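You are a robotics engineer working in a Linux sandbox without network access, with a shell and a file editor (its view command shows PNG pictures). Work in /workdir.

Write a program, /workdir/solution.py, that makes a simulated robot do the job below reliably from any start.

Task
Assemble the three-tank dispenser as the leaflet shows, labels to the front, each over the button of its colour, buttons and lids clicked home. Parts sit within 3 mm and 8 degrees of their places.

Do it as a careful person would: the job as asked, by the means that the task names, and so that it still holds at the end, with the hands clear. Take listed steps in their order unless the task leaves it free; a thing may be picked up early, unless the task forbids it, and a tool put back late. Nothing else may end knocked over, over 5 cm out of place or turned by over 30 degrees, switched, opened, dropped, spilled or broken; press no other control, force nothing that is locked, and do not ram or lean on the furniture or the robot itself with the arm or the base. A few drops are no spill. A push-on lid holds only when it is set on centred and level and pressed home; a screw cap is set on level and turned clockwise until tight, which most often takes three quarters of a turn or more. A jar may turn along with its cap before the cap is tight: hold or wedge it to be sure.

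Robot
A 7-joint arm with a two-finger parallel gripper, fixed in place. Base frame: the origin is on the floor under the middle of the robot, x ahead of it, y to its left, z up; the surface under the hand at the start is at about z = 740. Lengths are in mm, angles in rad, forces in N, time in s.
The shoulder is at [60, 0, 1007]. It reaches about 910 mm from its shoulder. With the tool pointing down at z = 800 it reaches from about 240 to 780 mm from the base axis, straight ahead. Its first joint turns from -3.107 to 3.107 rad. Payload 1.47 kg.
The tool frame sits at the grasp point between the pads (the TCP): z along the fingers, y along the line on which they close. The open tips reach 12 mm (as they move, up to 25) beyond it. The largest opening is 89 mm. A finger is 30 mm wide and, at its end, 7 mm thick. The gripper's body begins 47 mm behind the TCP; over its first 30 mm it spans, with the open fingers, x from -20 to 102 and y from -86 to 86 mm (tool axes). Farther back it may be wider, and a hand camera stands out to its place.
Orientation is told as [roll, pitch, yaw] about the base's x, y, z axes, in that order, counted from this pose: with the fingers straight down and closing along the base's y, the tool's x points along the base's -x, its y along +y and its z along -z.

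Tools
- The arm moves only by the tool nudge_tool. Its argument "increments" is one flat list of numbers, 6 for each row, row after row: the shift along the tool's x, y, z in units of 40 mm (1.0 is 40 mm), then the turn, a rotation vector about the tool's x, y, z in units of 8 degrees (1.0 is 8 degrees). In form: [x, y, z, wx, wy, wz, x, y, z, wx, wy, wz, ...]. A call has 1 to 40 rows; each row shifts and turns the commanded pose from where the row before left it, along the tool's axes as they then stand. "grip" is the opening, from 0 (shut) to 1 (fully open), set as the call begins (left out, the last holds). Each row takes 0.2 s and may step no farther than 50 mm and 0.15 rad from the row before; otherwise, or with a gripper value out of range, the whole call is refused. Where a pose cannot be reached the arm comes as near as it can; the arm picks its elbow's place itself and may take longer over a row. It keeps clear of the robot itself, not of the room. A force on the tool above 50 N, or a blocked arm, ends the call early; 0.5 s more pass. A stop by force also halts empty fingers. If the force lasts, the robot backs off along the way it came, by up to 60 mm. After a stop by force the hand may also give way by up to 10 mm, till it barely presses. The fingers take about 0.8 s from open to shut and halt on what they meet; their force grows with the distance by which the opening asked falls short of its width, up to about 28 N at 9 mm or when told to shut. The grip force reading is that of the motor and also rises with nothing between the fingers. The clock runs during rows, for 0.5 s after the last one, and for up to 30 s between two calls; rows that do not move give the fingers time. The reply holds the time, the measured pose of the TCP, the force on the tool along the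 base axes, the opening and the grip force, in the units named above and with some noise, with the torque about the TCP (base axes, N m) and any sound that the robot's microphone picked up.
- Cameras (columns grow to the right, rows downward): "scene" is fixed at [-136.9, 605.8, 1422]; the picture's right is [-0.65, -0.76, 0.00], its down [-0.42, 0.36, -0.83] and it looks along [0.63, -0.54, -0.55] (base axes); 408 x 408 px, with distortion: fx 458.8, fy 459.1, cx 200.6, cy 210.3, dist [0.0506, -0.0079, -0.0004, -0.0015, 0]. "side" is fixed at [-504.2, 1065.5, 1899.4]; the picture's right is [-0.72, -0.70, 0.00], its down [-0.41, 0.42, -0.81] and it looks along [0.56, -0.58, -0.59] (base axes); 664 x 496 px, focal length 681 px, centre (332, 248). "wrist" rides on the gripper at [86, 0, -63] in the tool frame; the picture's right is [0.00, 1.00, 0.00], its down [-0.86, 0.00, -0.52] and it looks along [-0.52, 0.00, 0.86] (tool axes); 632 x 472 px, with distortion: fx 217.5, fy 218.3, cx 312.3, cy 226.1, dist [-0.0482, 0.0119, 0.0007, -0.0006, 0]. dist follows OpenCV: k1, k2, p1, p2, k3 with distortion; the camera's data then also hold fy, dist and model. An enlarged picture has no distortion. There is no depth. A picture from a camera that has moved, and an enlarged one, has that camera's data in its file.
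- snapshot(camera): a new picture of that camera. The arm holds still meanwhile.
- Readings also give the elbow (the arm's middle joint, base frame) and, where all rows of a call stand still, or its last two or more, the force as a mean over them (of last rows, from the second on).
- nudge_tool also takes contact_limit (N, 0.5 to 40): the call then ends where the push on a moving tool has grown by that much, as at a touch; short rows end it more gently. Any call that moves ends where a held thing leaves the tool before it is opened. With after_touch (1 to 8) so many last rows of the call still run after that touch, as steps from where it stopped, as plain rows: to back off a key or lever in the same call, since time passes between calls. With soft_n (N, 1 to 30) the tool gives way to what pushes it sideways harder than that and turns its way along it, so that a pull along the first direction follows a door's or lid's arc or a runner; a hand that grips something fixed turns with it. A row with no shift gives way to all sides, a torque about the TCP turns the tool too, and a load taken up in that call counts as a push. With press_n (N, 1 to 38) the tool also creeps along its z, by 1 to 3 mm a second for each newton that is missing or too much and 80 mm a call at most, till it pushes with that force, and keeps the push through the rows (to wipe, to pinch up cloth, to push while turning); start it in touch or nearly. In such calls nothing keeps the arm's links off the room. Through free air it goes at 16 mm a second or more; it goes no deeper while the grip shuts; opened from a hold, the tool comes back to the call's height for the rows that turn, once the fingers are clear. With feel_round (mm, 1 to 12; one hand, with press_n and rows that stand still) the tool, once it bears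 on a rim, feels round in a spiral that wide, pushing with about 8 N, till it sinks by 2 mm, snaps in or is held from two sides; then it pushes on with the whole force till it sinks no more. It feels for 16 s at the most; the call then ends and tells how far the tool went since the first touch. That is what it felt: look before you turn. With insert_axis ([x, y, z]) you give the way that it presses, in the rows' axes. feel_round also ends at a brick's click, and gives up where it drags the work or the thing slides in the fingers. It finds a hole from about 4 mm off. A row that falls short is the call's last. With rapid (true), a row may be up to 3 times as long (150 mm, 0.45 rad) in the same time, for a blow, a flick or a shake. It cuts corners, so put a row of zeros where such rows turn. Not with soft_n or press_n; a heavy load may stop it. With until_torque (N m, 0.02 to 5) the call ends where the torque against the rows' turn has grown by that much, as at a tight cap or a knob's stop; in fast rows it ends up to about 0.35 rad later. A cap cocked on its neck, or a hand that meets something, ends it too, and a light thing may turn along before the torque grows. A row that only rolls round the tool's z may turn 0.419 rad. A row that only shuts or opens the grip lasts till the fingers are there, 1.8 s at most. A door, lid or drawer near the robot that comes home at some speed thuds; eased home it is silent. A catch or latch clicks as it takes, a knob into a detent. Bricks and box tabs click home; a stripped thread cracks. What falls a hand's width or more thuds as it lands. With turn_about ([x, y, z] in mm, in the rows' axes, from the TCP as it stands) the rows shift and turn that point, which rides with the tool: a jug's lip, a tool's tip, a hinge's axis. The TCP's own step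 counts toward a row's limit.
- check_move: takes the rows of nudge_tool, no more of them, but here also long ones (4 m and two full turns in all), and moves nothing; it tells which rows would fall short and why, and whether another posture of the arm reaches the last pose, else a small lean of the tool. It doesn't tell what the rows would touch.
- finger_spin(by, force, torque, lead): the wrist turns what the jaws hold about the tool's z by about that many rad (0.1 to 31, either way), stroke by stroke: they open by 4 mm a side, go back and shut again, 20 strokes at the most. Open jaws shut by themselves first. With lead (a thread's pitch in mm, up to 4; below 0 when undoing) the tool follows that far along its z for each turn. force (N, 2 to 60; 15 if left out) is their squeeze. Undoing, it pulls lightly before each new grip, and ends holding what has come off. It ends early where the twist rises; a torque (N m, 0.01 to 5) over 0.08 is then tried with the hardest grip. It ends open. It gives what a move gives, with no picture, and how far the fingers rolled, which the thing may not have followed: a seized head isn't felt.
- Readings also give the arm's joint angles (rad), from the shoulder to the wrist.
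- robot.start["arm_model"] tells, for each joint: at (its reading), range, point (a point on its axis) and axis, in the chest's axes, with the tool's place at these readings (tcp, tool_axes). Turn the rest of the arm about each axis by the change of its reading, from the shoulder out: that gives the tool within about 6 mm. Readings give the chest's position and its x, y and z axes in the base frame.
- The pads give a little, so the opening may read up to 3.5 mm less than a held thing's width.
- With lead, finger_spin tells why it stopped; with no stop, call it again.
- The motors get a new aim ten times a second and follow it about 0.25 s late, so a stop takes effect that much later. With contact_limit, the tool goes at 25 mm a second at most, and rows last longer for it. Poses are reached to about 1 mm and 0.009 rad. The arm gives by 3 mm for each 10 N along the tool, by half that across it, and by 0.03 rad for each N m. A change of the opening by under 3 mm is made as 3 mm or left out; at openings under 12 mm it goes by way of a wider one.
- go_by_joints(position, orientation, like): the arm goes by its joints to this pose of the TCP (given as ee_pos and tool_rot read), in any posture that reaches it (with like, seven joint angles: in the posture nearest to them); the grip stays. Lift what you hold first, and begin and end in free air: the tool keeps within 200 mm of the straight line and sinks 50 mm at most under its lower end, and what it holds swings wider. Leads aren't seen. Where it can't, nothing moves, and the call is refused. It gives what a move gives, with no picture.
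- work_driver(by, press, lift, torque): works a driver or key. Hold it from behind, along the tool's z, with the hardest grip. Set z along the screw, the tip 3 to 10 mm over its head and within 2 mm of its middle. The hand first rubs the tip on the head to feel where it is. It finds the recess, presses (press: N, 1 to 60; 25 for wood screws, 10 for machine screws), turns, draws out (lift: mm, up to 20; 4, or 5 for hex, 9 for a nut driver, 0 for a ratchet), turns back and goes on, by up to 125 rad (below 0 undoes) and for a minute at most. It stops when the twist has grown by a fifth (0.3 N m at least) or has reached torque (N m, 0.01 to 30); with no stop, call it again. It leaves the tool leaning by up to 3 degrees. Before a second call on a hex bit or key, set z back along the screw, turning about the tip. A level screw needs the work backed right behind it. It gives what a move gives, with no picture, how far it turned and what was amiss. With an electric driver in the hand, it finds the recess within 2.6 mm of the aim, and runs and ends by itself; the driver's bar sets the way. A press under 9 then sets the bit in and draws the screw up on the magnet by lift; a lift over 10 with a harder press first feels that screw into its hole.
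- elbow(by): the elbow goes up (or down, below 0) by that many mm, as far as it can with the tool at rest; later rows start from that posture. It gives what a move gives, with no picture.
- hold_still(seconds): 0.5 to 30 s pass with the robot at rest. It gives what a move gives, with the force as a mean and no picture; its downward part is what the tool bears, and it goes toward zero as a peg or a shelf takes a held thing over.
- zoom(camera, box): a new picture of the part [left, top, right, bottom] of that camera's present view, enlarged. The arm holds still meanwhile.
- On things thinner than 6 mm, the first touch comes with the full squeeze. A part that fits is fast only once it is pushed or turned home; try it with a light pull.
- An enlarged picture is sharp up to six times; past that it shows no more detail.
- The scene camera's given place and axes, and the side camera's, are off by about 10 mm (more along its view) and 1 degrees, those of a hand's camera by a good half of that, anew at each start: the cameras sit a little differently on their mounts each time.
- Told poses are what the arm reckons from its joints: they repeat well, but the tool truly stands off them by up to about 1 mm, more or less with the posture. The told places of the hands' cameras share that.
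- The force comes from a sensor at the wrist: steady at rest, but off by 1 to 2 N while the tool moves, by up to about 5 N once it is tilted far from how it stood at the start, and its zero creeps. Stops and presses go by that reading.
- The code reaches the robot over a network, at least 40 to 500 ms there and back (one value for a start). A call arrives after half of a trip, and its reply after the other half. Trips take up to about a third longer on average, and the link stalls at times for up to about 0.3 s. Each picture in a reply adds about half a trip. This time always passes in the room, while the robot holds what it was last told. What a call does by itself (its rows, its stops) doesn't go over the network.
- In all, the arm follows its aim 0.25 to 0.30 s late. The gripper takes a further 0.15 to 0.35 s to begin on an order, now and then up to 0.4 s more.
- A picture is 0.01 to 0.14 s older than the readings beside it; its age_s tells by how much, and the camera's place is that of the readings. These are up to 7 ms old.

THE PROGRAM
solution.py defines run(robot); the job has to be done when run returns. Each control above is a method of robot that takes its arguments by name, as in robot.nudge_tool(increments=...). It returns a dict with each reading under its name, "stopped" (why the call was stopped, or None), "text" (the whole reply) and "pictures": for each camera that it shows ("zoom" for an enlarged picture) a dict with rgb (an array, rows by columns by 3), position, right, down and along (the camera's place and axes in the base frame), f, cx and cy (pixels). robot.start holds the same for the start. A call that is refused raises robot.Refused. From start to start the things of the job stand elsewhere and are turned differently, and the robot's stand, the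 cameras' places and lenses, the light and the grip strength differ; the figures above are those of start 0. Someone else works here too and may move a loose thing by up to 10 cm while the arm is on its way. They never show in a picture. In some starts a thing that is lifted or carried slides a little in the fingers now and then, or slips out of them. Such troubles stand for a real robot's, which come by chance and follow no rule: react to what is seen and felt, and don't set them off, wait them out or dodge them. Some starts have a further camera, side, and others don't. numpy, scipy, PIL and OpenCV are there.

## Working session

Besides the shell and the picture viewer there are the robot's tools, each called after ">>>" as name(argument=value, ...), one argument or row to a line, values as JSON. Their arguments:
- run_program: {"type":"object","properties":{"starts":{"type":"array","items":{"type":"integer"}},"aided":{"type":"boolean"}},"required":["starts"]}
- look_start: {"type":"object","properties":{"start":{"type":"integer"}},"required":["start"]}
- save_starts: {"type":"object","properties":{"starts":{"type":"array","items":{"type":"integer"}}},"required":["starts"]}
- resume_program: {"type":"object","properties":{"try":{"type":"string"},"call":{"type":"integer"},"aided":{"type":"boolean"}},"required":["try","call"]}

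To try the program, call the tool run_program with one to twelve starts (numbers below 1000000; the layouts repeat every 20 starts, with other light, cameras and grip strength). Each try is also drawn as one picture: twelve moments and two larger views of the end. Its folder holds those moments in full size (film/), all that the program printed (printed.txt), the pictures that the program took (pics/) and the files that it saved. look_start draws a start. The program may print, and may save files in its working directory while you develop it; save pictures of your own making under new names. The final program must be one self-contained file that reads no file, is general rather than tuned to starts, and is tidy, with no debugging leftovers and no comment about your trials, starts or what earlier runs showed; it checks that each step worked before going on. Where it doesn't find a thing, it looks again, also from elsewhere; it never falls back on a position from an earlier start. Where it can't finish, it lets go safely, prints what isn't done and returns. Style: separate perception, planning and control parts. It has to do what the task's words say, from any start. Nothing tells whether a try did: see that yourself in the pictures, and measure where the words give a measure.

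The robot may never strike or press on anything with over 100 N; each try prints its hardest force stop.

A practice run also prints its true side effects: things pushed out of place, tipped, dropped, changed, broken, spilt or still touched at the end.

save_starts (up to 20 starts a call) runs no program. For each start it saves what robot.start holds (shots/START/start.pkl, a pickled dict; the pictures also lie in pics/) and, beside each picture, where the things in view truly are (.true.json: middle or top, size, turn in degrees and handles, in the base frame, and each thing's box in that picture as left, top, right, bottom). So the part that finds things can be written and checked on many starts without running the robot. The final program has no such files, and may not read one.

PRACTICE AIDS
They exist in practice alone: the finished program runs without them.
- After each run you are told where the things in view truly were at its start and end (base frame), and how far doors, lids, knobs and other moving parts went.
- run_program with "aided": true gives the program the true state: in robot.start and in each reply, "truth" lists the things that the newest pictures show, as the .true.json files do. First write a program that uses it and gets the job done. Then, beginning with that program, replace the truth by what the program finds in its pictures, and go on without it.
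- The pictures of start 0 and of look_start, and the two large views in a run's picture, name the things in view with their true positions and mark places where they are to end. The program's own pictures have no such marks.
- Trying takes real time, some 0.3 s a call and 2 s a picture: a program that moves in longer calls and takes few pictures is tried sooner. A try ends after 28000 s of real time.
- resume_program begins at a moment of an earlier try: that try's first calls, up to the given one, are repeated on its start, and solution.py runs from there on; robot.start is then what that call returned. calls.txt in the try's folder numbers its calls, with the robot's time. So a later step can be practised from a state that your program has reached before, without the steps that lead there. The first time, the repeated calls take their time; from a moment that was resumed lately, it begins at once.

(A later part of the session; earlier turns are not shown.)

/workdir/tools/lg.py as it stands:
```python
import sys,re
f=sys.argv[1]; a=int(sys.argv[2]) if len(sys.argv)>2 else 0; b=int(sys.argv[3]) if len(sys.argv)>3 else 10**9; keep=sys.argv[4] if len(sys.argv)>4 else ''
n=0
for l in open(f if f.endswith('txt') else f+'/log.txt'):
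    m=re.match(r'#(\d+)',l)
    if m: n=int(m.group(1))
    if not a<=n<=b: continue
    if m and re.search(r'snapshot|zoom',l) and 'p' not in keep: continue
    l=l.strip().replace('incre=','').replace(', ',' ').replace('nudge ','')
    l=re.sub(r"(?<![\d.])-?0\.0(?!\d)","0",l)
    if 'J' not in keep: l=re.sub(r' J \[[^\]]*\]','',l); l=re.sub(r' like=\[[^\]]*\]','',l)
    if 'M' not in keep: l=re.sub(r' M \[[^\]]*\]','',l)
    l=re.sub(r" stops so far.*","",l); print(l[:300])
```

```bash
cd /workdir && python3 - <<'EOF'
import re,glob,collections
c=collections.Counter(); picks=collections.Counter(); runs=0; where=[]
for f in sorted(glob.glob('/workdir/runs/0[12]*_start*/log.txt')):
    r=f[14:].split('/')[0]
    if int(r[:3])<17 or int(r[:3]) in (27,28): continue
    kind=None; runs+=1; held=False
    for l in open(f):
        if l.startswith('PICK'): kind=l.split()[1]
        if 'gripped' in l: picks[kind]+=1; held=True
        m=re.search(r'^#\d+ nudge.*grip=0\.[1-9]',l)
        if m: held=False
        if l.startswith('#') and 'left the tool' in l and held: c[kind]+=1; where.append((r,kind,re.search(r'-> [\d.]+ (\[[^\]]*\])',l)[1])); held=False
print(runs,dict(c),dict(picks)); print(where)
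EOF
python3 tools/lg.py runs/029_start20 596 660 | grep -vE "^#.*incre=.*J" | cut -c1-200 | grep -vE "^#(61[5-9]|6[23][0-9]|64[0-4])"
```

```text
51 {'valve': 3, 'button': 2, 'lid': 1, 'ring': 6, 'tray': 1} {'lid': 110, 'valve': 158, 'tray': 82, 'button': 140, 'ring': 121, 'tank': 111}
[('019_start7', 'valve', '[248.2, 295.2, 825.8]'), ('019_start7', 'valve', '[234.3, 304.4, 826.6]'), ('019_start7', 'valve', '[497.5, 128.6, 827.6]'), ('021_start7', 'button', '[466.1, 204.0, 839.3]'), ('022_start4', 'lid', '[474.0, 30.2, 827.1]'), ('024_start12', 'button', '[520.2, -187.9, 814.1]'), ('025_start18', 'ring', '[432.9, 305.0, 792.6]'), ('025_start18', 'ring', '[380.4, 153.1, 819.3]'), ('025_start18', 'ring', '[417.0, -90.9, 794.6]'), ('025_start5', 'ring', '[490.7, 81.4, 864.4]'), ('029_start23', 'ring', '[437.5, 133.7, 798.3]'), ('029_start28', 'ring', '[488.5, 67.4, 915.0]'), ('029_start31', 'tray', '[266.8, 247.7, 794.9]')]
#597 [8.0 0 57.0 0 0 0 8] conta=6.0 -> 1136.1 [379.2 -177.4 823.8] [-0.2 -8.0 -93.4] F [-0.2 -0.5 -0.8] gap 31.9 0
seen (0.69 1.0 0.47 0) [-0.11 -0.26  0.   -0.   -0.    0.19]
#599 [-0.1 -0.3 0 0 0 -0.2 1] -> 1137.3 [379.4 -177.3 824.1] [-0.1 -8.0 -93.4] F [-0.1 -0.6 -0.8] gap 31.9 0
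#600 [6.3 0 44.6 0 0 0 6] conta=6.0 -> 1139.7 [378.0 -177.4 779.1] [-0.2 -8.0 -93.4] F [-0.3 -0.3 -0.9] gap 31.9 0
seen (0.71 1.0 0.1 0.01) [-0.26  0.42 -0.   -0.   -0.    0.2 ]
#602 [0 0 0 0 0 0 1] grip=0 -> 1141.6 [378.0 -177.6 779.4] [-0.1 -8.0 -93.4] F [-0.17 -0.48 -0.84] gap 17.7 28.4
gripped 0.58 191 [-0.52 -0.21 -0.56  0.06 -0.02 -0.78]
ASIDE lid 0 [386.66 184.91 740.  ] [387.37 185.01 779.4   -3.15  -7.6  -44.22]
#605 [339.4 129.2 -75.7 -6.8 0 -48.5 31] -> 1145.3 [405.1 -128.6 828.8] [-0.4 -9.6 -85.4] F [-1.9 -5.4 0.3] gap 17.7 27.9 stopped in row 10: the force on the tool passed its limit at 75 N (the
TROUBLE tray 1 stopped in row 10: the force on the tool passed its limit at 75 N (the readings are from after the stop); the commanded pose is now the measured one
#606 [0 0 0 0 0 0 2] -> 1146.3 [404.9 -128.5 830.0] [-0.4 -9.6 -85.5] F [-1.9 -5.43 0.12] gap 17.7 27.5 
ASIDE lid 0 [386.66 184.91 740.  ] [387.37 185.01 779.4   -3.15  -7.6  -44.22]
#608 [296.0 98.5 -24.3 -6.6 1.4 -40.6 25] -> 1148.7 [406.1 -128.5 828.5] [-0.4 -10.7 -86.2] F [-1.9 -5.5 0.4] gap 17.7 28.1 stopped in row 5: the force on the tool passed its limit at 77 N (the 
#609 [11.7 0.4 62.0 0 0 0 32] conta=3.0 -> 1150.3 [406.3 -130.1 823.3] [-0.5 -10.9 -86.7] F [-2.2 -6.5 0.3] gap 17.7 27.8 stopped in row 5: the force on the tool changed by as much as was aske
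#610 [0 0 0 0 0 0 1] grip=0.3 -> 1152.4 [405.9 -131.7 823.1] [-0.5 -10.9 -87.0] F [-1.73 -5.12 -0.22] gap 25.5 0.1 
#611 [-11.2 -0.5 -58.0 0 0 0 3] -> 1153.7 [406.3 -126.7 883.2] [-0.4 -10.9 -85.9] F [-0.1 -0.6 -1.0] gap 26.1 0.1 
===== tray 1
#613 [-205.1 221.6 -221.0 -16.4 42.3 89.7 19] -> 1158.3 [400.2 -522.6 1094.9] [0 30.8 -179.3] F [-0.5 -0.2 -1.0] gap 26.1 0.1 
SURVEY [('tray' 0 428.0 -26.0 0.48) ('tank' 0 508.0 134.0 0.88) ('tank' 0 624.0 259.0 0.82) ('tank' 0 540.0 374.0 0.76) ('lid' 0 438.0 -430.0 0.78) ('lid' 0 491.0 -243.0 0.78) ('lid' 0 411.0 -131.0 0.
hole 0 []
hole 180 [0.2 0.23 0.02]
tank 0 0.44234447060339765
hole 0 []
hole 180 [0.04 0.26 0.04 0.04 0.18]
tank 0 1.6985672525528155
hole 0 []
hole 180 [0.09 0.1 0.51 0.44 0.18]
tank 0 -0.8400127553404563
PICK lid 0 [ 410.76 -130.55  740.  ] cost 1.52 gap 31.5 [ 410.76 -130.55  777.      0.      0.    171.79]
#645 [-238.1 -42.2 148.6 -2.2 -31.0 7.8 12] -> 1217.0 [410.5 -126.2 879.6] [-0.3 0.1 172.4] F [-0.3 0.1 -1.0] gap 26.1 0 
#646 [0 0 0 0 0 0 1] grip=0.35 -> 1218.3 [410.4 -126.1 879.6] [-0.3 0.1 172.4] F [-0.38 -0.01 -1.07] gap 31.3 0 
#647 [0 0 0 0 0 0 2] -> 1219.3 [410.4 -126.2 879.7] [-0.3 0.1 172.4] F [-0.35 0 -1.09] gap 31.3 0 
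resync [-0.36  4.35  0.15]
#649 [0.9 4.4 57.7 -0.3 -0.1 0.6 8] conta=6.0 -> 1222.6 [410.5 -131.7 821.4] [0.1 -0.3 171.9] F [-0.4 0 -1.0] gap 31.3 0 
seen (0.71 1.0 -0.11 0.01) [-0.07 -0.09  0.    0.   -0.    0.44]
#651 [0.1 0 0 0 0 -0.4 1] -> 1223.8 [410.7 -131.6 821.7] [0.1 -0.2 172.0] F [-0.3 0 -1.1] gap 31.3 0.1 
#652 [0 0 45.0 0 0 0 6] conta=6.0 -> 1226.1 [411.0 -131.5 793.1] [0.1 -0.2 171.9] F [-0.2 -0.2 0.4] gap 31.3 0.1 stopped in row 5: the force on the tool changed by as much as was aske
TROUBLE tray 1 the hand met something on its way
#653 [0 0 0 0 0 0 2] -> 1227.1 [411.0 -131.4 793.2] [0.1 -0.2 171.9] F [-0.05 -0.34 -0.26] gap 31.3 0.1 
#654 [-0.3 0.2 -86.6 0 0 0 5] -> 1228.8 [409.7 -131.4 879.6] [0.2 -0.1 172.4] F [-0.7 0 -0.9] gap 31.3 0.1 
===== tray 1
#656 [86.2 393.4 -201.1 2.2 31.2 -7.6 17] -> 1233.1 [396.7 -525.2 1095.9] [0.1 31.1 -179.7] F [-0.7 -0.2 -0.9] gap 31.3 0.1 
#660 [0 -215.6 0 0 0 0 11] -> 1236.6 [395.6 -308.9 1095.4] [0.2 31.1 -179.7] F [-0.9 -0.2 -1.1] gap 31.3 0.1 
```

View /workdir/runs/029_start26/film.png

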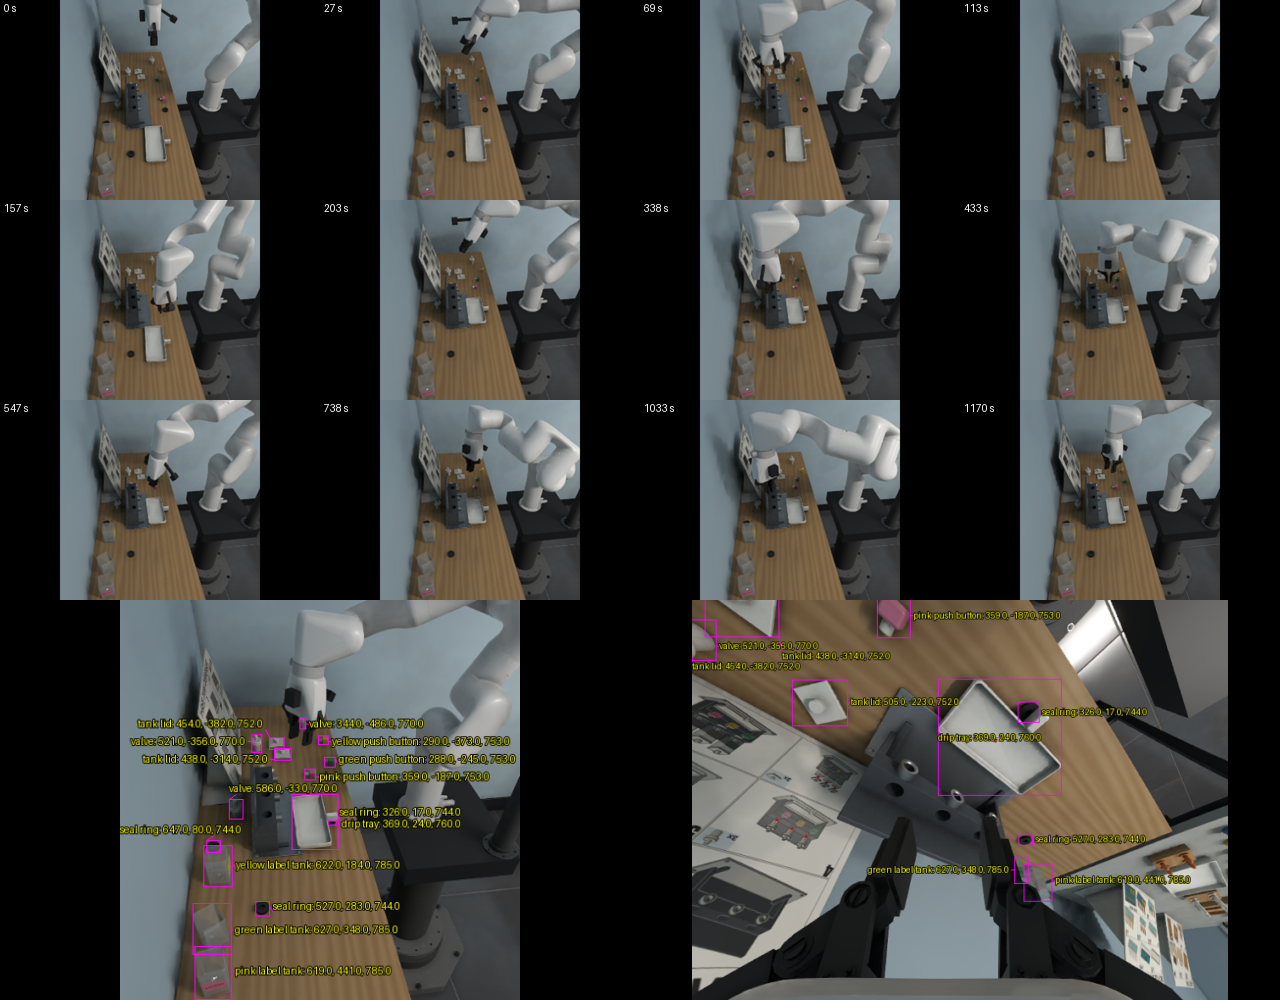

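```bash
cd /workdir && wc -l src/*.py && cat tools/build.sh && cat src/00_head.py src/10_geometry.py src/20_shapes.py
```

```text
    18 src/00_head.py
   132 src/10_geometry.py
   123 src/20_shapes.py
   320 src/30_vision.py
   427 src/40_scene.py
   565 src/50_planning.py
   188 src/60_control.py
   225 src/65_worker.py
   417 src/70_job.py
  2415 total
#!/bin/bash
# build.sh [extra files appended]
cd /workdir; cat src/[0-9]*.py "$@" > solution.py
"""Assembles the three-tank dispenser: tray, buttons, valves, seal rings, tanks and lids.

Parts of this file: geometry and shapes, perception, planning, control, and the job itself.
Lengths are in mm, angles in rad, forces in N. Poses are 4 x 4 matrices in the base frame.
"""
import contextlib
import copy
import functools
import itertools
from dataclasses import dataclass, field, replace

import cv2
import numpy as np
from scipy import ndimage
from scipy.spatial import ConvexHull
from scipy.spatial.transform import Rotation


# ======================================================================================
# Geometry
# ======================================================================================

UP = np.array([0.0, 0.0, 1.0])
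FINGERS_DOWN = np.diag([-1.0, 1.0, -1.0, 1.0])
deg = np.radians


def shift(x=0.0, y=0.0, z=0.0):
    pose = np.eye(4)
    pose[:3, 3] = x, y, z
    return pose


def turn(x=0.0, y=0.0, z=0.0):
    pose = np.eye(4)
    pose[:3, :3] = Rotation.from_rotvec([x, y, z]).as_matrix()
    return pose


def twist(six):
    return shift(*six[:3]) @ turn(*six[3:])


def untwist(pose):
    return np.r_[pose[:3, 3], Rotation.from_matrix(pose[:3, :3]).as_rotvec()]


def inverse(pose):
    back = np.eye(4)
    back[:3, :3] = pose[:3, :3].T
    back[:3, 3] = -pose[:3, :3].T @ pose[:3, 3]
    return back


def apply(pose, points):
    return np.asarray(points, float) @ pose[:3, :3].T + pose[:3, 3]


def adjoint(pose):
    """Carries a small twist from the pose's own axes into its parent's."""
    rot = pose[:3, :3]
    return np.block([[rot, np.cross(pose[:3, 3], rot.T).T], [np.zeros((3, 3)), rot]])


def heading(pose, axis=0):
    return float(np.arctan2(pose[1, axis], pose[0, axis]))


def lean(pose):
    return float(np.arccos(np.clip(pose[2, 2], -1, 1)))


def wrap(angle, period=2 * np.pi):
    return (angle + period / 2) % period - period / 2


def apart(a, b):
    return float(np.linalg.norm(a[:3, 3] - b[:3, 3]))


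def between(a, b, part):
    """The pose that lies this part of the way from a to b."""
    pose = a @ turn(*untwist(inverse(a) @ b)[3:] * part)
    pose[:3, 3] = a[:3, 3] + part * (b[:3, 3] - a[:3, 3])
    return pose


def hand_pose(point, yaw, tilt=0.0):
    """Fingers down, the camera behind them as seen along yaw; tilt swings the tips toward it."""
    return shift(*point) @ turn(z=yaw) @ turn(y=tilt) @ FINGERS_DOWN


class Piece:
    """A convex piece of a shape: the hull of some points, grown by a radius.

    A flat piece is only an outline on a face; a solid one also hides what lies behind it.
    """

    def __init__(self, points, radius=0.0, drawn=True):
        self.points, self.radius, self.drawn = np.asarray(points, float), radius, drawn
        self.solid = np.linalg.matrix_rank(self.points - self.points[0], 1e-6) == 3
        if self.solid:
            planes = ConvexHull(self.points).equations
            self.planes = planes[np.unique(planes.round(4), axis=0, return_index=True)[1]]
            self.planes[:, 3] -= radius

    def depth(self, points):
        """About the distance of points from the piece; negative inside."""
        return (points @ self.planes[:, :3].T + self.planes[:, 3]).max(-1)

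    def hides(self, eye, points, skin=0.35):
        """Tells which points the piece, less a thin skin, hides from the eye."""
        start = self.planes[:, :3] @ eye + self.planes[:, 3] + skin
        slope = (points - eye) @ self.planes[:, :3].T
        slope[np.abs(slope) < 1e-9] = 1e-9
        cut = -start / slope
        enter = np.where(slope < 0, cut, 0.0).max(1).clip(0)
        return enter < np.where(slope > 0, cut, 1.0).min(1).clip(None, 1)


def corners_of(shape):
    return np.concatenate([piece.points for piece in shape])


def middle_of(shape):
    corners = corners_of(shape)
    return (corners.min(0) + corners.max(0)) / 2


def box(xs, ys, zs, radius=0.0, **more):
    spans = [sorted({min(s) + radius, max(s) - radius}) for s in (xs, ys, zs)]
    return Piece(list(itertools.product(*spans)), radius, **more)


def lathe(profile, at=(0, 0, 0), axis=2, sides=32, **more):
    """A round piece from (radius, height) pairs, about the z axis or the x axis."""
    angle = np.arange(sides) * 2 * np.pi / sides
    points = np.array([(r * np.cos(a), r * np.sin(a), h) for r, h in profile for a in angle])
    return Piece(np.roll(points, 1 if axis == 0 else 0, 1) + at, **more)


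def slab(half_x, half_y, corner, heights, foot=0.0):
    """An upright prism on a rectangle with rounded corners, with a foot that tapers below it."""
    angle = (np.arange(4)[:, None] + np.linspace(0, 1, 5)).ravel() * np.pi / 2
    signs = np.repeat([(1, 1), (-1, 1), (-1, -1), (1, -1)], 5, 0)
    centres, rays = signs * (half_x - corner, half_y - corner), np.c_[np.cos(angle), np.sin(angle)]
    levels = [(corner, z) for z in heights] + ([(corner - foot, heights[0] - foot)] if foot else [])
    return Piece([(x, y, z) for radius, z in levels for x, y in centres + radius * rays])


# ======================================================================================
# Shapes of the hand, the housing and the parts
# ======================================================================================

FULL_GAP = 88.8


def finger_reach(gap):
    """How far the finger tips stand beyond the TCP at this opening."""
    return float(np.sqrt(55.0 ** 2 - (gap / 2 - 9) ** 2) - 30.0)


def mirrored(rows):
    return [(x * a, y * b, z) for x, y, z in rows for a in (-1, 1) for b in (-1, 1)]


HAND_BODY = [
    Piece(mirrored([(19, 42, -47), (22, 51, -58), (36, 26, -148), (16, 48, -140), (30, 30, -95)])),
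    lathe([(40, -148), (50, -260), (50, -315)], sides=12),
    box((-9, 9), (-55, 55), (-174, -156)),
    box((-57, -30), (-17, 17), (-126, -84)),
    Piece([(x, y, z) for x, z in ((77, -84), (100, -68), (112, -86), (88, -103)) for y in (-24, 24)]),
    Piece([(x, y, z) for x, z in ((34, -133), (34, -119), (80, -88), (86, -99)) for y in (-8, 8)])]


# The tips and pads of the fully open fingers, as the camera sees them.
FINGER_TIPS = [box((-x, x), (side * inner, side * outer), (-25, tip))
               for x, inner, outer, tip in ((15, 46.4, 52.45, 10.9), (14, 44.15, 46.4, 10.0)) for side in (-1, 1)]


@functools.lru_cache(maxsize=None)
def _fingers(gap):
    tip, half = finger_reach(gap), gap / 2
    swing = np.arccos((half - 9) / 55.0) - deg(31.5)
    knuckle = (35 + 55 * np.cos(swing), -93 + 55 * np.sin(swing))
    pad = [(15, 0, 0), (15, 5, 0), (8, 7, 0), (8, 14, 14), (15, 0, 38), (15, 7, 38), (8, 18, 42)]
    link = [(15, half + 2, tip - 38), (9, half + 19, tip - 42), (15, 14, -55), (7, *knuckle),
            (7, knuckle[0] - 3, knuckle[1] - 9), (7, 48, -98)]
    pieces = []
    for side in (-1, 1):
        pieces += [Piece([(a * x, side * (half + y), tip - z) for x, y, z in pad for a in (-1, 1)]),
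                   Piece([(a * x, side * y, z) for x, y, z in link for a in (-1, 1)])]
    return pieces


def hand_shape(gap):
    """The fingers, the gripper, its camera and the wrist, in the tool's axes."""
    return _fingers(round(min(max(gap, 0), FULL_GAP))) + HAND_BODY


# The housing's axes: on the table under the middle hole, x to the back, y to the left.
BAY_Y = (80.0, 0.0, -80.0)
PLATE_TOP, SHELF_TOP, WALL_TOP = 5.0, 98.0, 148.0
COLLAR_FRONT, COLLAR_Z, WALL_FRONT = -36.0, 84.0, 26.5


def _housing():
    pieces = [box((-84.6, 45.4), (-140, 140), (0, PLATE_TOP)),
              box((-21.8, WALL_FRONT), (-122, 122), (70, SHELF_TOP)),
              box((-21.8, WALL_FRONT), (-122, 122), (SHELF_TOP, SHELF_TOP)),
              box((WALL_FRONT, 36), (-122, 122), (PLATE_TOP, WALL_TOP), 1.0)]
    for side in (-1, 1):
        pieces += [box((-21.8, WALL_FRONT), (side * 112.3, side * 122), (PLATE_TOP, 70)),
                   box((-49.2, WALL_FRONT), (side * 101.3, side * 112), (PLATE_TOP, 12), 0.8)]
    for y in BAY_Y:
        pieces += [lathe([(12.3, SHELF_TOP)], (0, y, 0)),
                   lathe([(12.5, COLLAR_FRONT), (12.5, -21.8)], (0, y, COLLAR_Z), 0),
                   lathe([(12.5, COLLAR_FRONT)], (0, y, COLLAR_Z), 0),
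                   lathe([(8.7, COLLAR_FRONT)], (0, y, COLLAR_Z), 0)]
    return pieces


HOUSING = _housing()

# The leaflet's axes: the middle of the sheet's lower edge, x to the back. It leans on a foot.
SHEET_WIDTH, SHEET_LENGTH = 423.0, 302.5
SHEET = shift(z=4.0) @ turn(y=deg(14.3))
SHEET_PLAN = SHEET @ shift(0, -136, 47.5)   # its picture of the dispenser from above
SHEET_CORNERS = apply(SHEET, [(0, side * SHEET_WIDTH / 2, z) for side in (-1, 1) for z in (0, SHEET_LENGTH)])
LEAFLET = [Piece(SHEET_CORNERS),
           Piece([*SHEET_CORNERS, *SHEET_CORNERS + (8, 0, 0),
                  *box((0, 108), (-SHEET_WIDTH / 2, SHEET_WIDTH / 2), (0, 5)).points], drawn=False)]

LABEL = box((-25.1, -25.1), (-20.2, 20.2), (29.5, 62.3))

# A part's axes: under its middle as it stands in the dispenser, x to the back.
SHAPES = {
    "tray": [slab(45, 100, 9, (4.3, 16), foot=4.3), box((-75, -43.5), (-7, 7), (0, 24), 2.8),
             slab(42.3, 97.3, 6.3, (16,))],
    "button": [box((-10, 10), (-13, 13), (0, 26), 4.0),
               lathe([(7, 10), (7, 20.5), (5.5, 22)], (0, 0, 13), 0)],
    "valve": [lathe([(10.3, 0), (12, 1.7), (12, 30)]), lathe([(18, 29.8), (18, 41.1), (17.3, 41.8)]),
              lathe([(6, 41.8), (6, 58.6), (4.6, 60)]), lathe([(4.6, 60)])],
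    "ring": [lathe([(16, 0), (16, 8)]), lathe([(16, 8)]), lathe([(7.2, 8)])],
    "tank": [slab(25, 25, 4.6, (2.5, 90), foot=2.5), slab(25, 25, 4.6, (90,)), LABEL],
    "lid": [box((-21.2, 21.2), (-21.2, 21.2), (0, 7)), box((-25.5, 25.5), (-25.5, 25.5), (6.8, 10.9), 1.2),
            lathe([(7.9, 10.9), (9, 21.7), (8.1, 25)]), lathe([(8.1, 25)])]}

TRAY_FLOOR = 2.7
TANK_HOLE = [lathe([(6.5, 0)])]
TANK_RIM = [slab(25, 25, 4.6, (90,)), slab(22.75, 22.75, 2.35, (90,))]

# The tray with the room that there is in it.
OPEN_TRAY = [box((-45, 45), (-100, 100), (0, TRAY_FLOOR)), SHAPES["tray"][1],
             *(box((side * 42.3, side * 45), (-100, 100), (0, 16)) for side in (-1, 1)),
             *(box((-45, 45), (side * 97.3, side * 100), (0, 16)) for side in (-1, 1))]

# The tilts about its y axis at which a part can rest (0: as it stands in the dispenser), each with
# the turn about the vertical that leaves its shape as it is (0: any turn). Both are in degrees.
RESTS = {"tray": {0: 360}, "button": {0: 360, -90: 90}, "valve": {0: 0, 78: 360}, "ring": {0: 0, 90: 180},
         "tank": {0: 90, 90: 360, 180: 90}, "lid": {0: 90, 141: 360, 180: 90}}


@functools.lru_cache(maxsize=None)
def resting(kind, tilt):
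    """A part's pose at this tilt, in level axes on the surface under its middle."""
    if not tilt:
        return np.eye(4)
    pose = turn(y=deg(tilt))
    xs = apply(pose, corners_of(SHAPES[kind]))[:, 0]
    low = min(apply(pose, piece.points)[:, 2].min() - piece.radius for piece in SHAPES[kind])
    return shift(-(xs.min() + xs.max()) / 2, 0, -low) @ pose
```

```bash
cd /workdir && cat src/30_vision.py
```

```text
# ======================================================================================
# Perception: pictures, and fitting shapes to their edges
# ======================================================================================

CAMERA_IN_TOOL = np.array([[0.0, -0.85586, -0.51721, 86.2],
                           [1.0, 0.0, 0.0, 0.0],
                           [0.0, -0.51721, 0.85586, -63.9],
                           [0.0, 0.0, 0.0, 1.0]])
POSE_NOISE = np.array([0.3, 0.3, 0.3, 0.0008, 0.0008, 0.0008])
ROUGH_NOISE = np.array([2.0, 2.0, 2.0, 0.003, 0.003, 0.003])
MOUNT_FREEDOM = np.array([6.0, 6.0, 10.0, 0.015, 0.015, 0.015])
FINE = (2, 1.5, 1, 0.7, 0.5, 0.4)   # how far edges are looked for, round by round, from close by
TABLE_HEIGHT = 740.0


class Rig:
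    """A camera's told place on the tool, and the offset (mount) of its true place from the told one."""

    def __init__(self):
        self.place, self.mount, self._readings = CAMERA_IN_TOOL, np.eye(4), []

    def note(self, tool, camera):
        self._readings.append(untwist(inverse(tool @ CAMERA_IN_TOOL) @ camera))
        self.place = CAMERA_IN_TOOL @ twist(np.median(self._readings, 0))


class View:
    """An undistorted picture with its camera. For the wrist camera, the hand is masked out."""

    def __init__(self, picture, rig, tool=None, gap=None):
        self.f, self.centre = picture["f"], np.array([picture["cx"], picture["cy"]]) - 0.5
        self.told = np.eye(4)
        axes = np.stack([picture[k] for k in ("right", "down", "along")], 1)
        self.told[:3, :3] = Rotation.from_matrix(axes).as_matrix()
        self.told[:3, 3] = picture["position"]
        self.rig = rig
        self.rgb = np.ascontiguousarray(picture["rgb"][..., :3])
        self.size = np.array(self.rgb.shape[1::-1])
        self.valid = np.ones(self.rgb.shape[:2], np.uint8)
        if np.any(picture.get("dist", 0)):
            ideal = np.array([[self.f, 0, self.centre[0]], [0, self.f, self.centre[1]], [0, 0, 1]])
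            lens = ideal.copy()
            lens[1, 1] = picture.get("fy", self.f)
            maps = cv2.initUndistortRectifyMap(lens, np.array(picture["dist"], float), None, ideal,
                                               tuple(map(int, self.size)), cv2.CV_32FC1)
            self.rgb = cv2.remap(self.rgb, *maps, cv2.INTER_CUBIC)
            self.valid = cv2.remap(self.valid, *maps, cv2.INTER_NEAREST)
        if tool is not None:
            rig.note(tool, self.told)
            self.valid &= 1 - self.silhouette(hand_shape(gap), tool, grow=3.0)
        self._tones = None

    @property
    def camera(self):
        return self.told @ self.rig.mount

    @property
    def tool(self):
        return self.told @ inverse(self.rig.place)

    @property
    def tones(self):
        """Log brightness and two log colour ratios: shade changes only the first."""
        if self._tones is None:
            log = np.log(cv2.GaussianBlur(self.rgb.astype(np.float32), (0, 0), 0.9) + 12)
            ratios = np.dstack([log[..., 0] - log[..., 2],
                                log[..., 1] - (log[..., 0] + log[..., 2]) / 2])
            self._tones = np.dstack([log.mean(2), cv2.GaussianBlur(ratios, (0, 0), 0.7)])
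        return self._tones

    def without(self, placed):
        """The same view, with the outlines of some placed shapes masked out."""
        view = copy.copy(self)
        view.valid = self.valid.copy()
        for shape, pose in placed:
            others = [other for other in placed if other[0] is not shape or other[1] is not pose]
            for x, y in self.pixels(outline(self, shape, pose, others, 2.0)[0]).round().astype(int):
                cv2.circle(view.valid, (int(x), int(y)), 2, 0, -1)
        return view

    def with_hand(self):
        """The same view, without the hand masked out."""
        view = copy.copy(self)
        view.valid = np.ones_like(self.valid)
        return view

    def pixels(self, local):
        return self.f * local[..., :2] / np.maximum(local[..., 2:], 1.0) + self.centre

    def project(self, points):
        return self.pixels(apply(inverse(self.camera), points))

    def ground(self, pixels, height):
        """Where the rays through these pixels meet a level plane."""
        rays = np.c_[(np.asarray(pixels) - self.centre) / self.f, np.ones(len(pixels))]
        rays = rays @ self.camera[:3, :3].T
        eye = self.camera[:3, 3]
        return eye + rays * (height - eye[2]) / np.minimum(rays[:, 2:], -0.05)

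    def sees(self, pixels):
        return sample(self.valid, pixels, cv2.INTER_NEAREST, cv2.BORDER_CONSTANT) > 0

    def silhouette(self, shape, pose, grow=0.0):
        mask = np.zeros(self.rgb.shape[:2], np.uint8)
        to_camera = inverse(self.camera) @ pose
        for piece in shape:
            local = apply(to_camera, piece.points)
            if piece.solid and local[:, 2].max() > 5:
                local[:, 2] = local[:, 2].clip(5)
                rim = (piece.radius + grow) / local[:, None, 2:] * self.f * OCTAGON
                points = (self.pixels(local)[:, None] + rim).reshape(-1, 2).clip(-2e4, 2e4)
                hull = cv2.convexHull((points * 8).round().astype(np.int32))
                cv2.fillConvexPoly(mask, hull, 1, shift=3)
        return mask


OCTAGON = np.array([(np.cos(a), np.sin(a)) for a in np.arange(8) * np.pi / 4])


def sample(image, pixels, how=cv2.INTER_LINEAR, border=cv2.BORDER_REPLICATE):
    """Image values at an array of pixel places."""
    flat = np.asarray(pixels, np.float32).reshape(-1, 2)
    padded = np.zeros((len(flat) // 512 + 1, 512, 2), np.float32)
    padded.reshape(-1, 2)[:len(flat)] = flat.clip(-3e4, 3e4)
    values = cv2.remap(image, padded, None, how, borderMode=border)
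    return values.reshape(-1, *image.shape[2:])[:len(flat)].reshape(
        *np.shape(pixels)[:-1], *image.shape[2:])


def hidden(view, points, blockers):
    """Tells which points (base frame) lie behind any of the placed shapes."""
    behind = np.zeros(len(points), bool)
    for shape, pose in blockers:
        back = inverse(pose)
        eye, local = apply(back, view.camera[:3, 3]), apply(back, points)
        for piece in shape:
            if piece.solid:
                behind |= piece.hides(eye, local)
    return behind


def outline(view, shape, pose, blockers=(), spacing=6.0):
    """Visible points on the outlines of a shape's pieces, in the camera's axes, with normals."""
    to_camera = inverse(view.camera) @ pose
    points, normals, owners = [], [], []
    for index, piece in enumerate(shape):
        local = apply(to_camera, piece.points)
        if not piece.drawn or local[:, 2].min() < 15:
            continue
        flat = view.pixels(local)
        ring = cv2.convexHull(flat.astype(np.float32), returnPoints=False).ravel()
        ring = np.r_[ring, ring[0]]
        sides = np.diff(flat[ring], axis=0)
        ends = np.r_[0, np.cumsum(np.linalg.norm(sides, axis=1))]
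        along = np.arange(spacing / 2, ends[-1], spacing)
        side = np.searchsorted(ends, along) - 1
        first, second = local[ring[side]], local[ring[side + 1]]
        part = ((along - ends[side]) / (ends[side + 1] - ends[side]))[:, None]
        part = part * first[:, 2:] / (part * first[:, 2:] + (1 - part) * second[:, 2:])
        out = np.cross(second, first)
        out /= np.linalg.norm(out, axis=1, keepdims=True)
        points.append(first + part * (second - first) + piece.radius * out)
        normals.append(out[:, :2] / np.linalg.norm(out[:, :2], axis=1, keepdims=True))
        owners.append(np.full(len(side), index))
    if not points:
        return np.zeros((0, 3)), np.zeros((0, 2)), np.zeros(0, int)
    points, normals, owners = map(np.concatenate, (points, normals, owners))
    keep = view.sees(view.pixels(points))
    points, normals, owners = points[keep], normals[keep], owners[keep]
    placed = apply(view.camera, points)
    keep = ~hidden(view, placed, blockers)
    for index, piece in enumerate(shape):
        keep &= (owners == index) | ~hidden(view, placed, [([piece], pose)])
    return points[keep], normals[keep], owners[keep]


def edge_profiles(view, pixels, normals, reach):
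    """Edge strength (0 to 1) at each whole-pixel step along the normals."""
    steps = np.arange(-reach - 1, reach + 2)[None, :, None, None]
    across = np.array([-2.0, 0.0, 2.0])[None, None, :, None]
    tangents = normals[:, ::-1] * (1, -1)
    places = pixels[:, None, None] + steps * normals[:, None, None] + across * tangents[:, None, None]
    tones = sample(view.tones, places).mean(2)
    slope = np.linalg.norm((tones[:, 2:] - tones[:, :-2]) * (1.0, 1.5, 1.5), axis=2)
    return slope / (slope + 0.08)


def match_edges(view, points, normals, width):
    """For each outline point, the offset (px) of the likeliest edge near it, and its strength."""
    reach = int(2.5 * width) + 2
    strength = edge_profiles(view, view.pixels(points), normals, reach)
    middle = strength[:, 1:-1]
    peaks = (middle >= strength[:, :-2]) & (middle > strength[:, 2:])
    offsets = np.arange(1 - reach, reach)
    clear = (middle - 0.22).clip(0) * peaks
    best = np.argmax(clear * np.exp(-0.5 * (offsets / width) ** 2), 1)
    rows = np.arange(len(points))
    low, top, high = (strength[rows, best + k] for k in range(3))
    fine = (0.5 * (low - high) / np.minimum(low - 2 * top + high, -1e-6)).clip(-0.5, 0.5)
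    return offsets[best] + fine, (clear[rows, best] / 0.4).clip(0, 1)


def pixel_slopes(view, points, normals):
    """How far outline points move along their normals for a twist in the camera's axes."""
    depth = points[:, 2:]
    slope = np.c_[normals, -(normals * points[:, :2]).sum(1, keepdims=True) / depth] * view.f / depth
    return np.c_[slope, np.cross(points, slope)]


def view_equations(view, shape, pose, blockers, width, noise):
    """Normal equations for the shape's twist in one camera's axes, and how well it fits there."""
    points, normals, _ = outline(view, shape, pose, blockers)
    if len(points) < 8:
        return np.zeros((6, 6)), np.zeros(6), 0, 0.0
    width_px = max(width * view.f / np.median(points[:, 2]), 0.8)
    offset, strength = match_edges(view, points, normals, width_px)
    weight = strength * (1 - (offset / (2.5 * width_px + 0.5)) ** 2).clip(0) ** 2
    slopes = pixel_slopes(view, points, normals)
    scaled = slopes.T * weight / (1.0 + width_px) ** 2
    matrix, vector = scaled @ slopes, scaled @ offset
    damp = np.linalg.inv(np.eye(6) + matrix * noise ** 2)
    return damp @ matrix, damp @ vector, len(points), weight.sum()


@dataclass
class Fit:
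    pose: np.ndarray
    match: float
    points: int
    spread: np.ndarray


def fit_shape(views, shape, guess, freedom, widths, blockers=(), axes=None, noise=POSE_NOISE,
              finger_views=()):
    """Moves a shape from its guessed pose until its outlines lie on the pictures' edges.

    freedom: how far it may be off along and about each of the axes (its own by default).
    widths: how far (mm) edges are looked for, round by round.
    finger_views: views of the open fingers. With them, the shared mount is corrected too.
    """
    calibrate = bool(finger_views)
    axes = guess if axes is None else axes
    offset = inverse(axes) @ guess
    frame, rig = axes.copy(), views[0].rig
    prior = 1 / np.r_[freedom, MOUNT_FREEDOM if calibrate else np.full(6, 1e-7)].clip(1e-7) ** 2
    for width in widths:
        matrix = np.diag(prior)
        vector = -prior * np.r_[untwist(inverse(axes) @ frame), untwist(rig.mount) * calibrate]
        count = agree = 0
        for view in views:
            m, v, n, good = view_equations(view, shape, frame @ offset, blockers, width, noise)
            chain = np.hstack([adjoint(inverse(view.camera) @ frame), -np.eye(6)])
            matrix += chain.T @ m @ chain
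            vector += chain.T @ v
            count, agree = count + n, agree + good
        for view in finger_views:
            m, v, _, _ = view_equations(view, FINGER_TIPS, view.tool, (), 0.7 * width, POSE_NOISE)
            matrix[6:, 6:] += m
            vector[6:] -= v
        step = np.linalg.solve(matrix, vector)
        frame = frame @ twist(step[:6])
        if calibrate:
            rig.mount = rig.mount @ twist(step[6:])
    spread = np.sqrt(np.diag(np.linalg.inv(matrix))[:6])
    return Fit(frame @ offset, agree / max(count, 1), count, spread)


@functools.lru_cache(maxsize=8)
def tone_slopes(view, blur):
    """The slopes of a view's tones to the right and downward, at this blur."""
    tones = cv2.GaussianBlur(view.tones * np.float32((1.0, 1.5, 1.5)), (0, 0), blur)
    return [cv2.Sobel(tones, -1, 1 - k, k) for k in (0, 1)]


def edge_scores(view, points, normals, step):
    """The mean edge strength under each of several sets of outline points."""
    blur = 1.4 ** max(round(np.log(0.5 * step * view.f / np.median(points[..., 2])) / np.log(1.4)), -1)
    pixels = view.pixels(points)
    slope = sum(sample(image, pixels) * normals[:, k:k + 1].astype(np.float32)
                for k, image in enumerate(tone_slopes(view, blur)))
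    contrast = np.linalg.norm(slope, axis=-1) * np.hypot(blur, 1.2) * 0.3
    return (contrast / (contrast + 0.25) * view.sees(pixels)).mean(-1)


def search_shape(views, shape, guess, spans, step, yaws=(0.0,), blockers=(), axes=None):
    """Tries a shape on a grid of places round its guessed pose; gives the pose that fits best.

    The grid lies along the axes (the shape's own by default), and the yaws are about their z.
    """
    axes = guess if axes is None else axes
    steps = [np.arange(-(span // step), span // step + 1) * step for span in spans]
    offsets = np.array(list(itertools.product(*steps))) @ axes[:3, :3].T
    poses = [axes @ turn(z=yaw) @ inverse(axes) @ guess for yaw in yaws]
    scores = np.zeros((len(poses), len(offsets)))
    for (row, pose), view in itertools.product(enumerate(poses), views):
        points, normals, _ = outline(view, shape, pose, blockers)
        if len(points) >= 8:
            some = slice(None, None, len(points) // 200 + 1)
            moved = points[some] + (offsets @ view.camera[:3, :3])[:, None]
            scores[row] += edge_scores(view, moved, normals[some], step) * min(len(points), 200)
    row, column = np.unravel_index(scores.argmax(), scores.shape)
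    return shift(*offsets[column]) @ poses[row]


def find_mount(views, shape, guess):
    """Sets the shared mount roughly, so that views from several sides agree on a shape's place."""
    middle = corners_of(shape).mean(0)
    rows = [np.c_[np.eye(3), np.zeros((3, 3))] / 8, [[0, 0, 0, 0, 0, 1 / 4]]]
    values = [np.zeros(3), [TABLE_HEIGHT / 4]]
    for view in views:
        pose = search_shape([view], shape, guess, (21, 21, 18), 3.0)
        fit = fit_shape([view], shape, pose, (4, 4, 4, 0.01, 0.01, 0.02), (3, 2, 1.5, 1), noise=0.0)
        weight = max(fit.match - 0.35, 0.01) * 2
        rows.append(weight * np.c_[-view.camera[:3, :3], np.eye(3)])
        values.append(weight * (apply(fit.pose, middle) - guess[:3, :3] @ middle))
    solution = np.linalg.lstsq(np.vstack(rows), np.concatenate(values), rcond=None)[0]
    views[0].rig.mount = views[0].rig.mount @ shift(*solution[:3])
    return shift(*solution[3:] - guess[:3, 3]) @ guess
```

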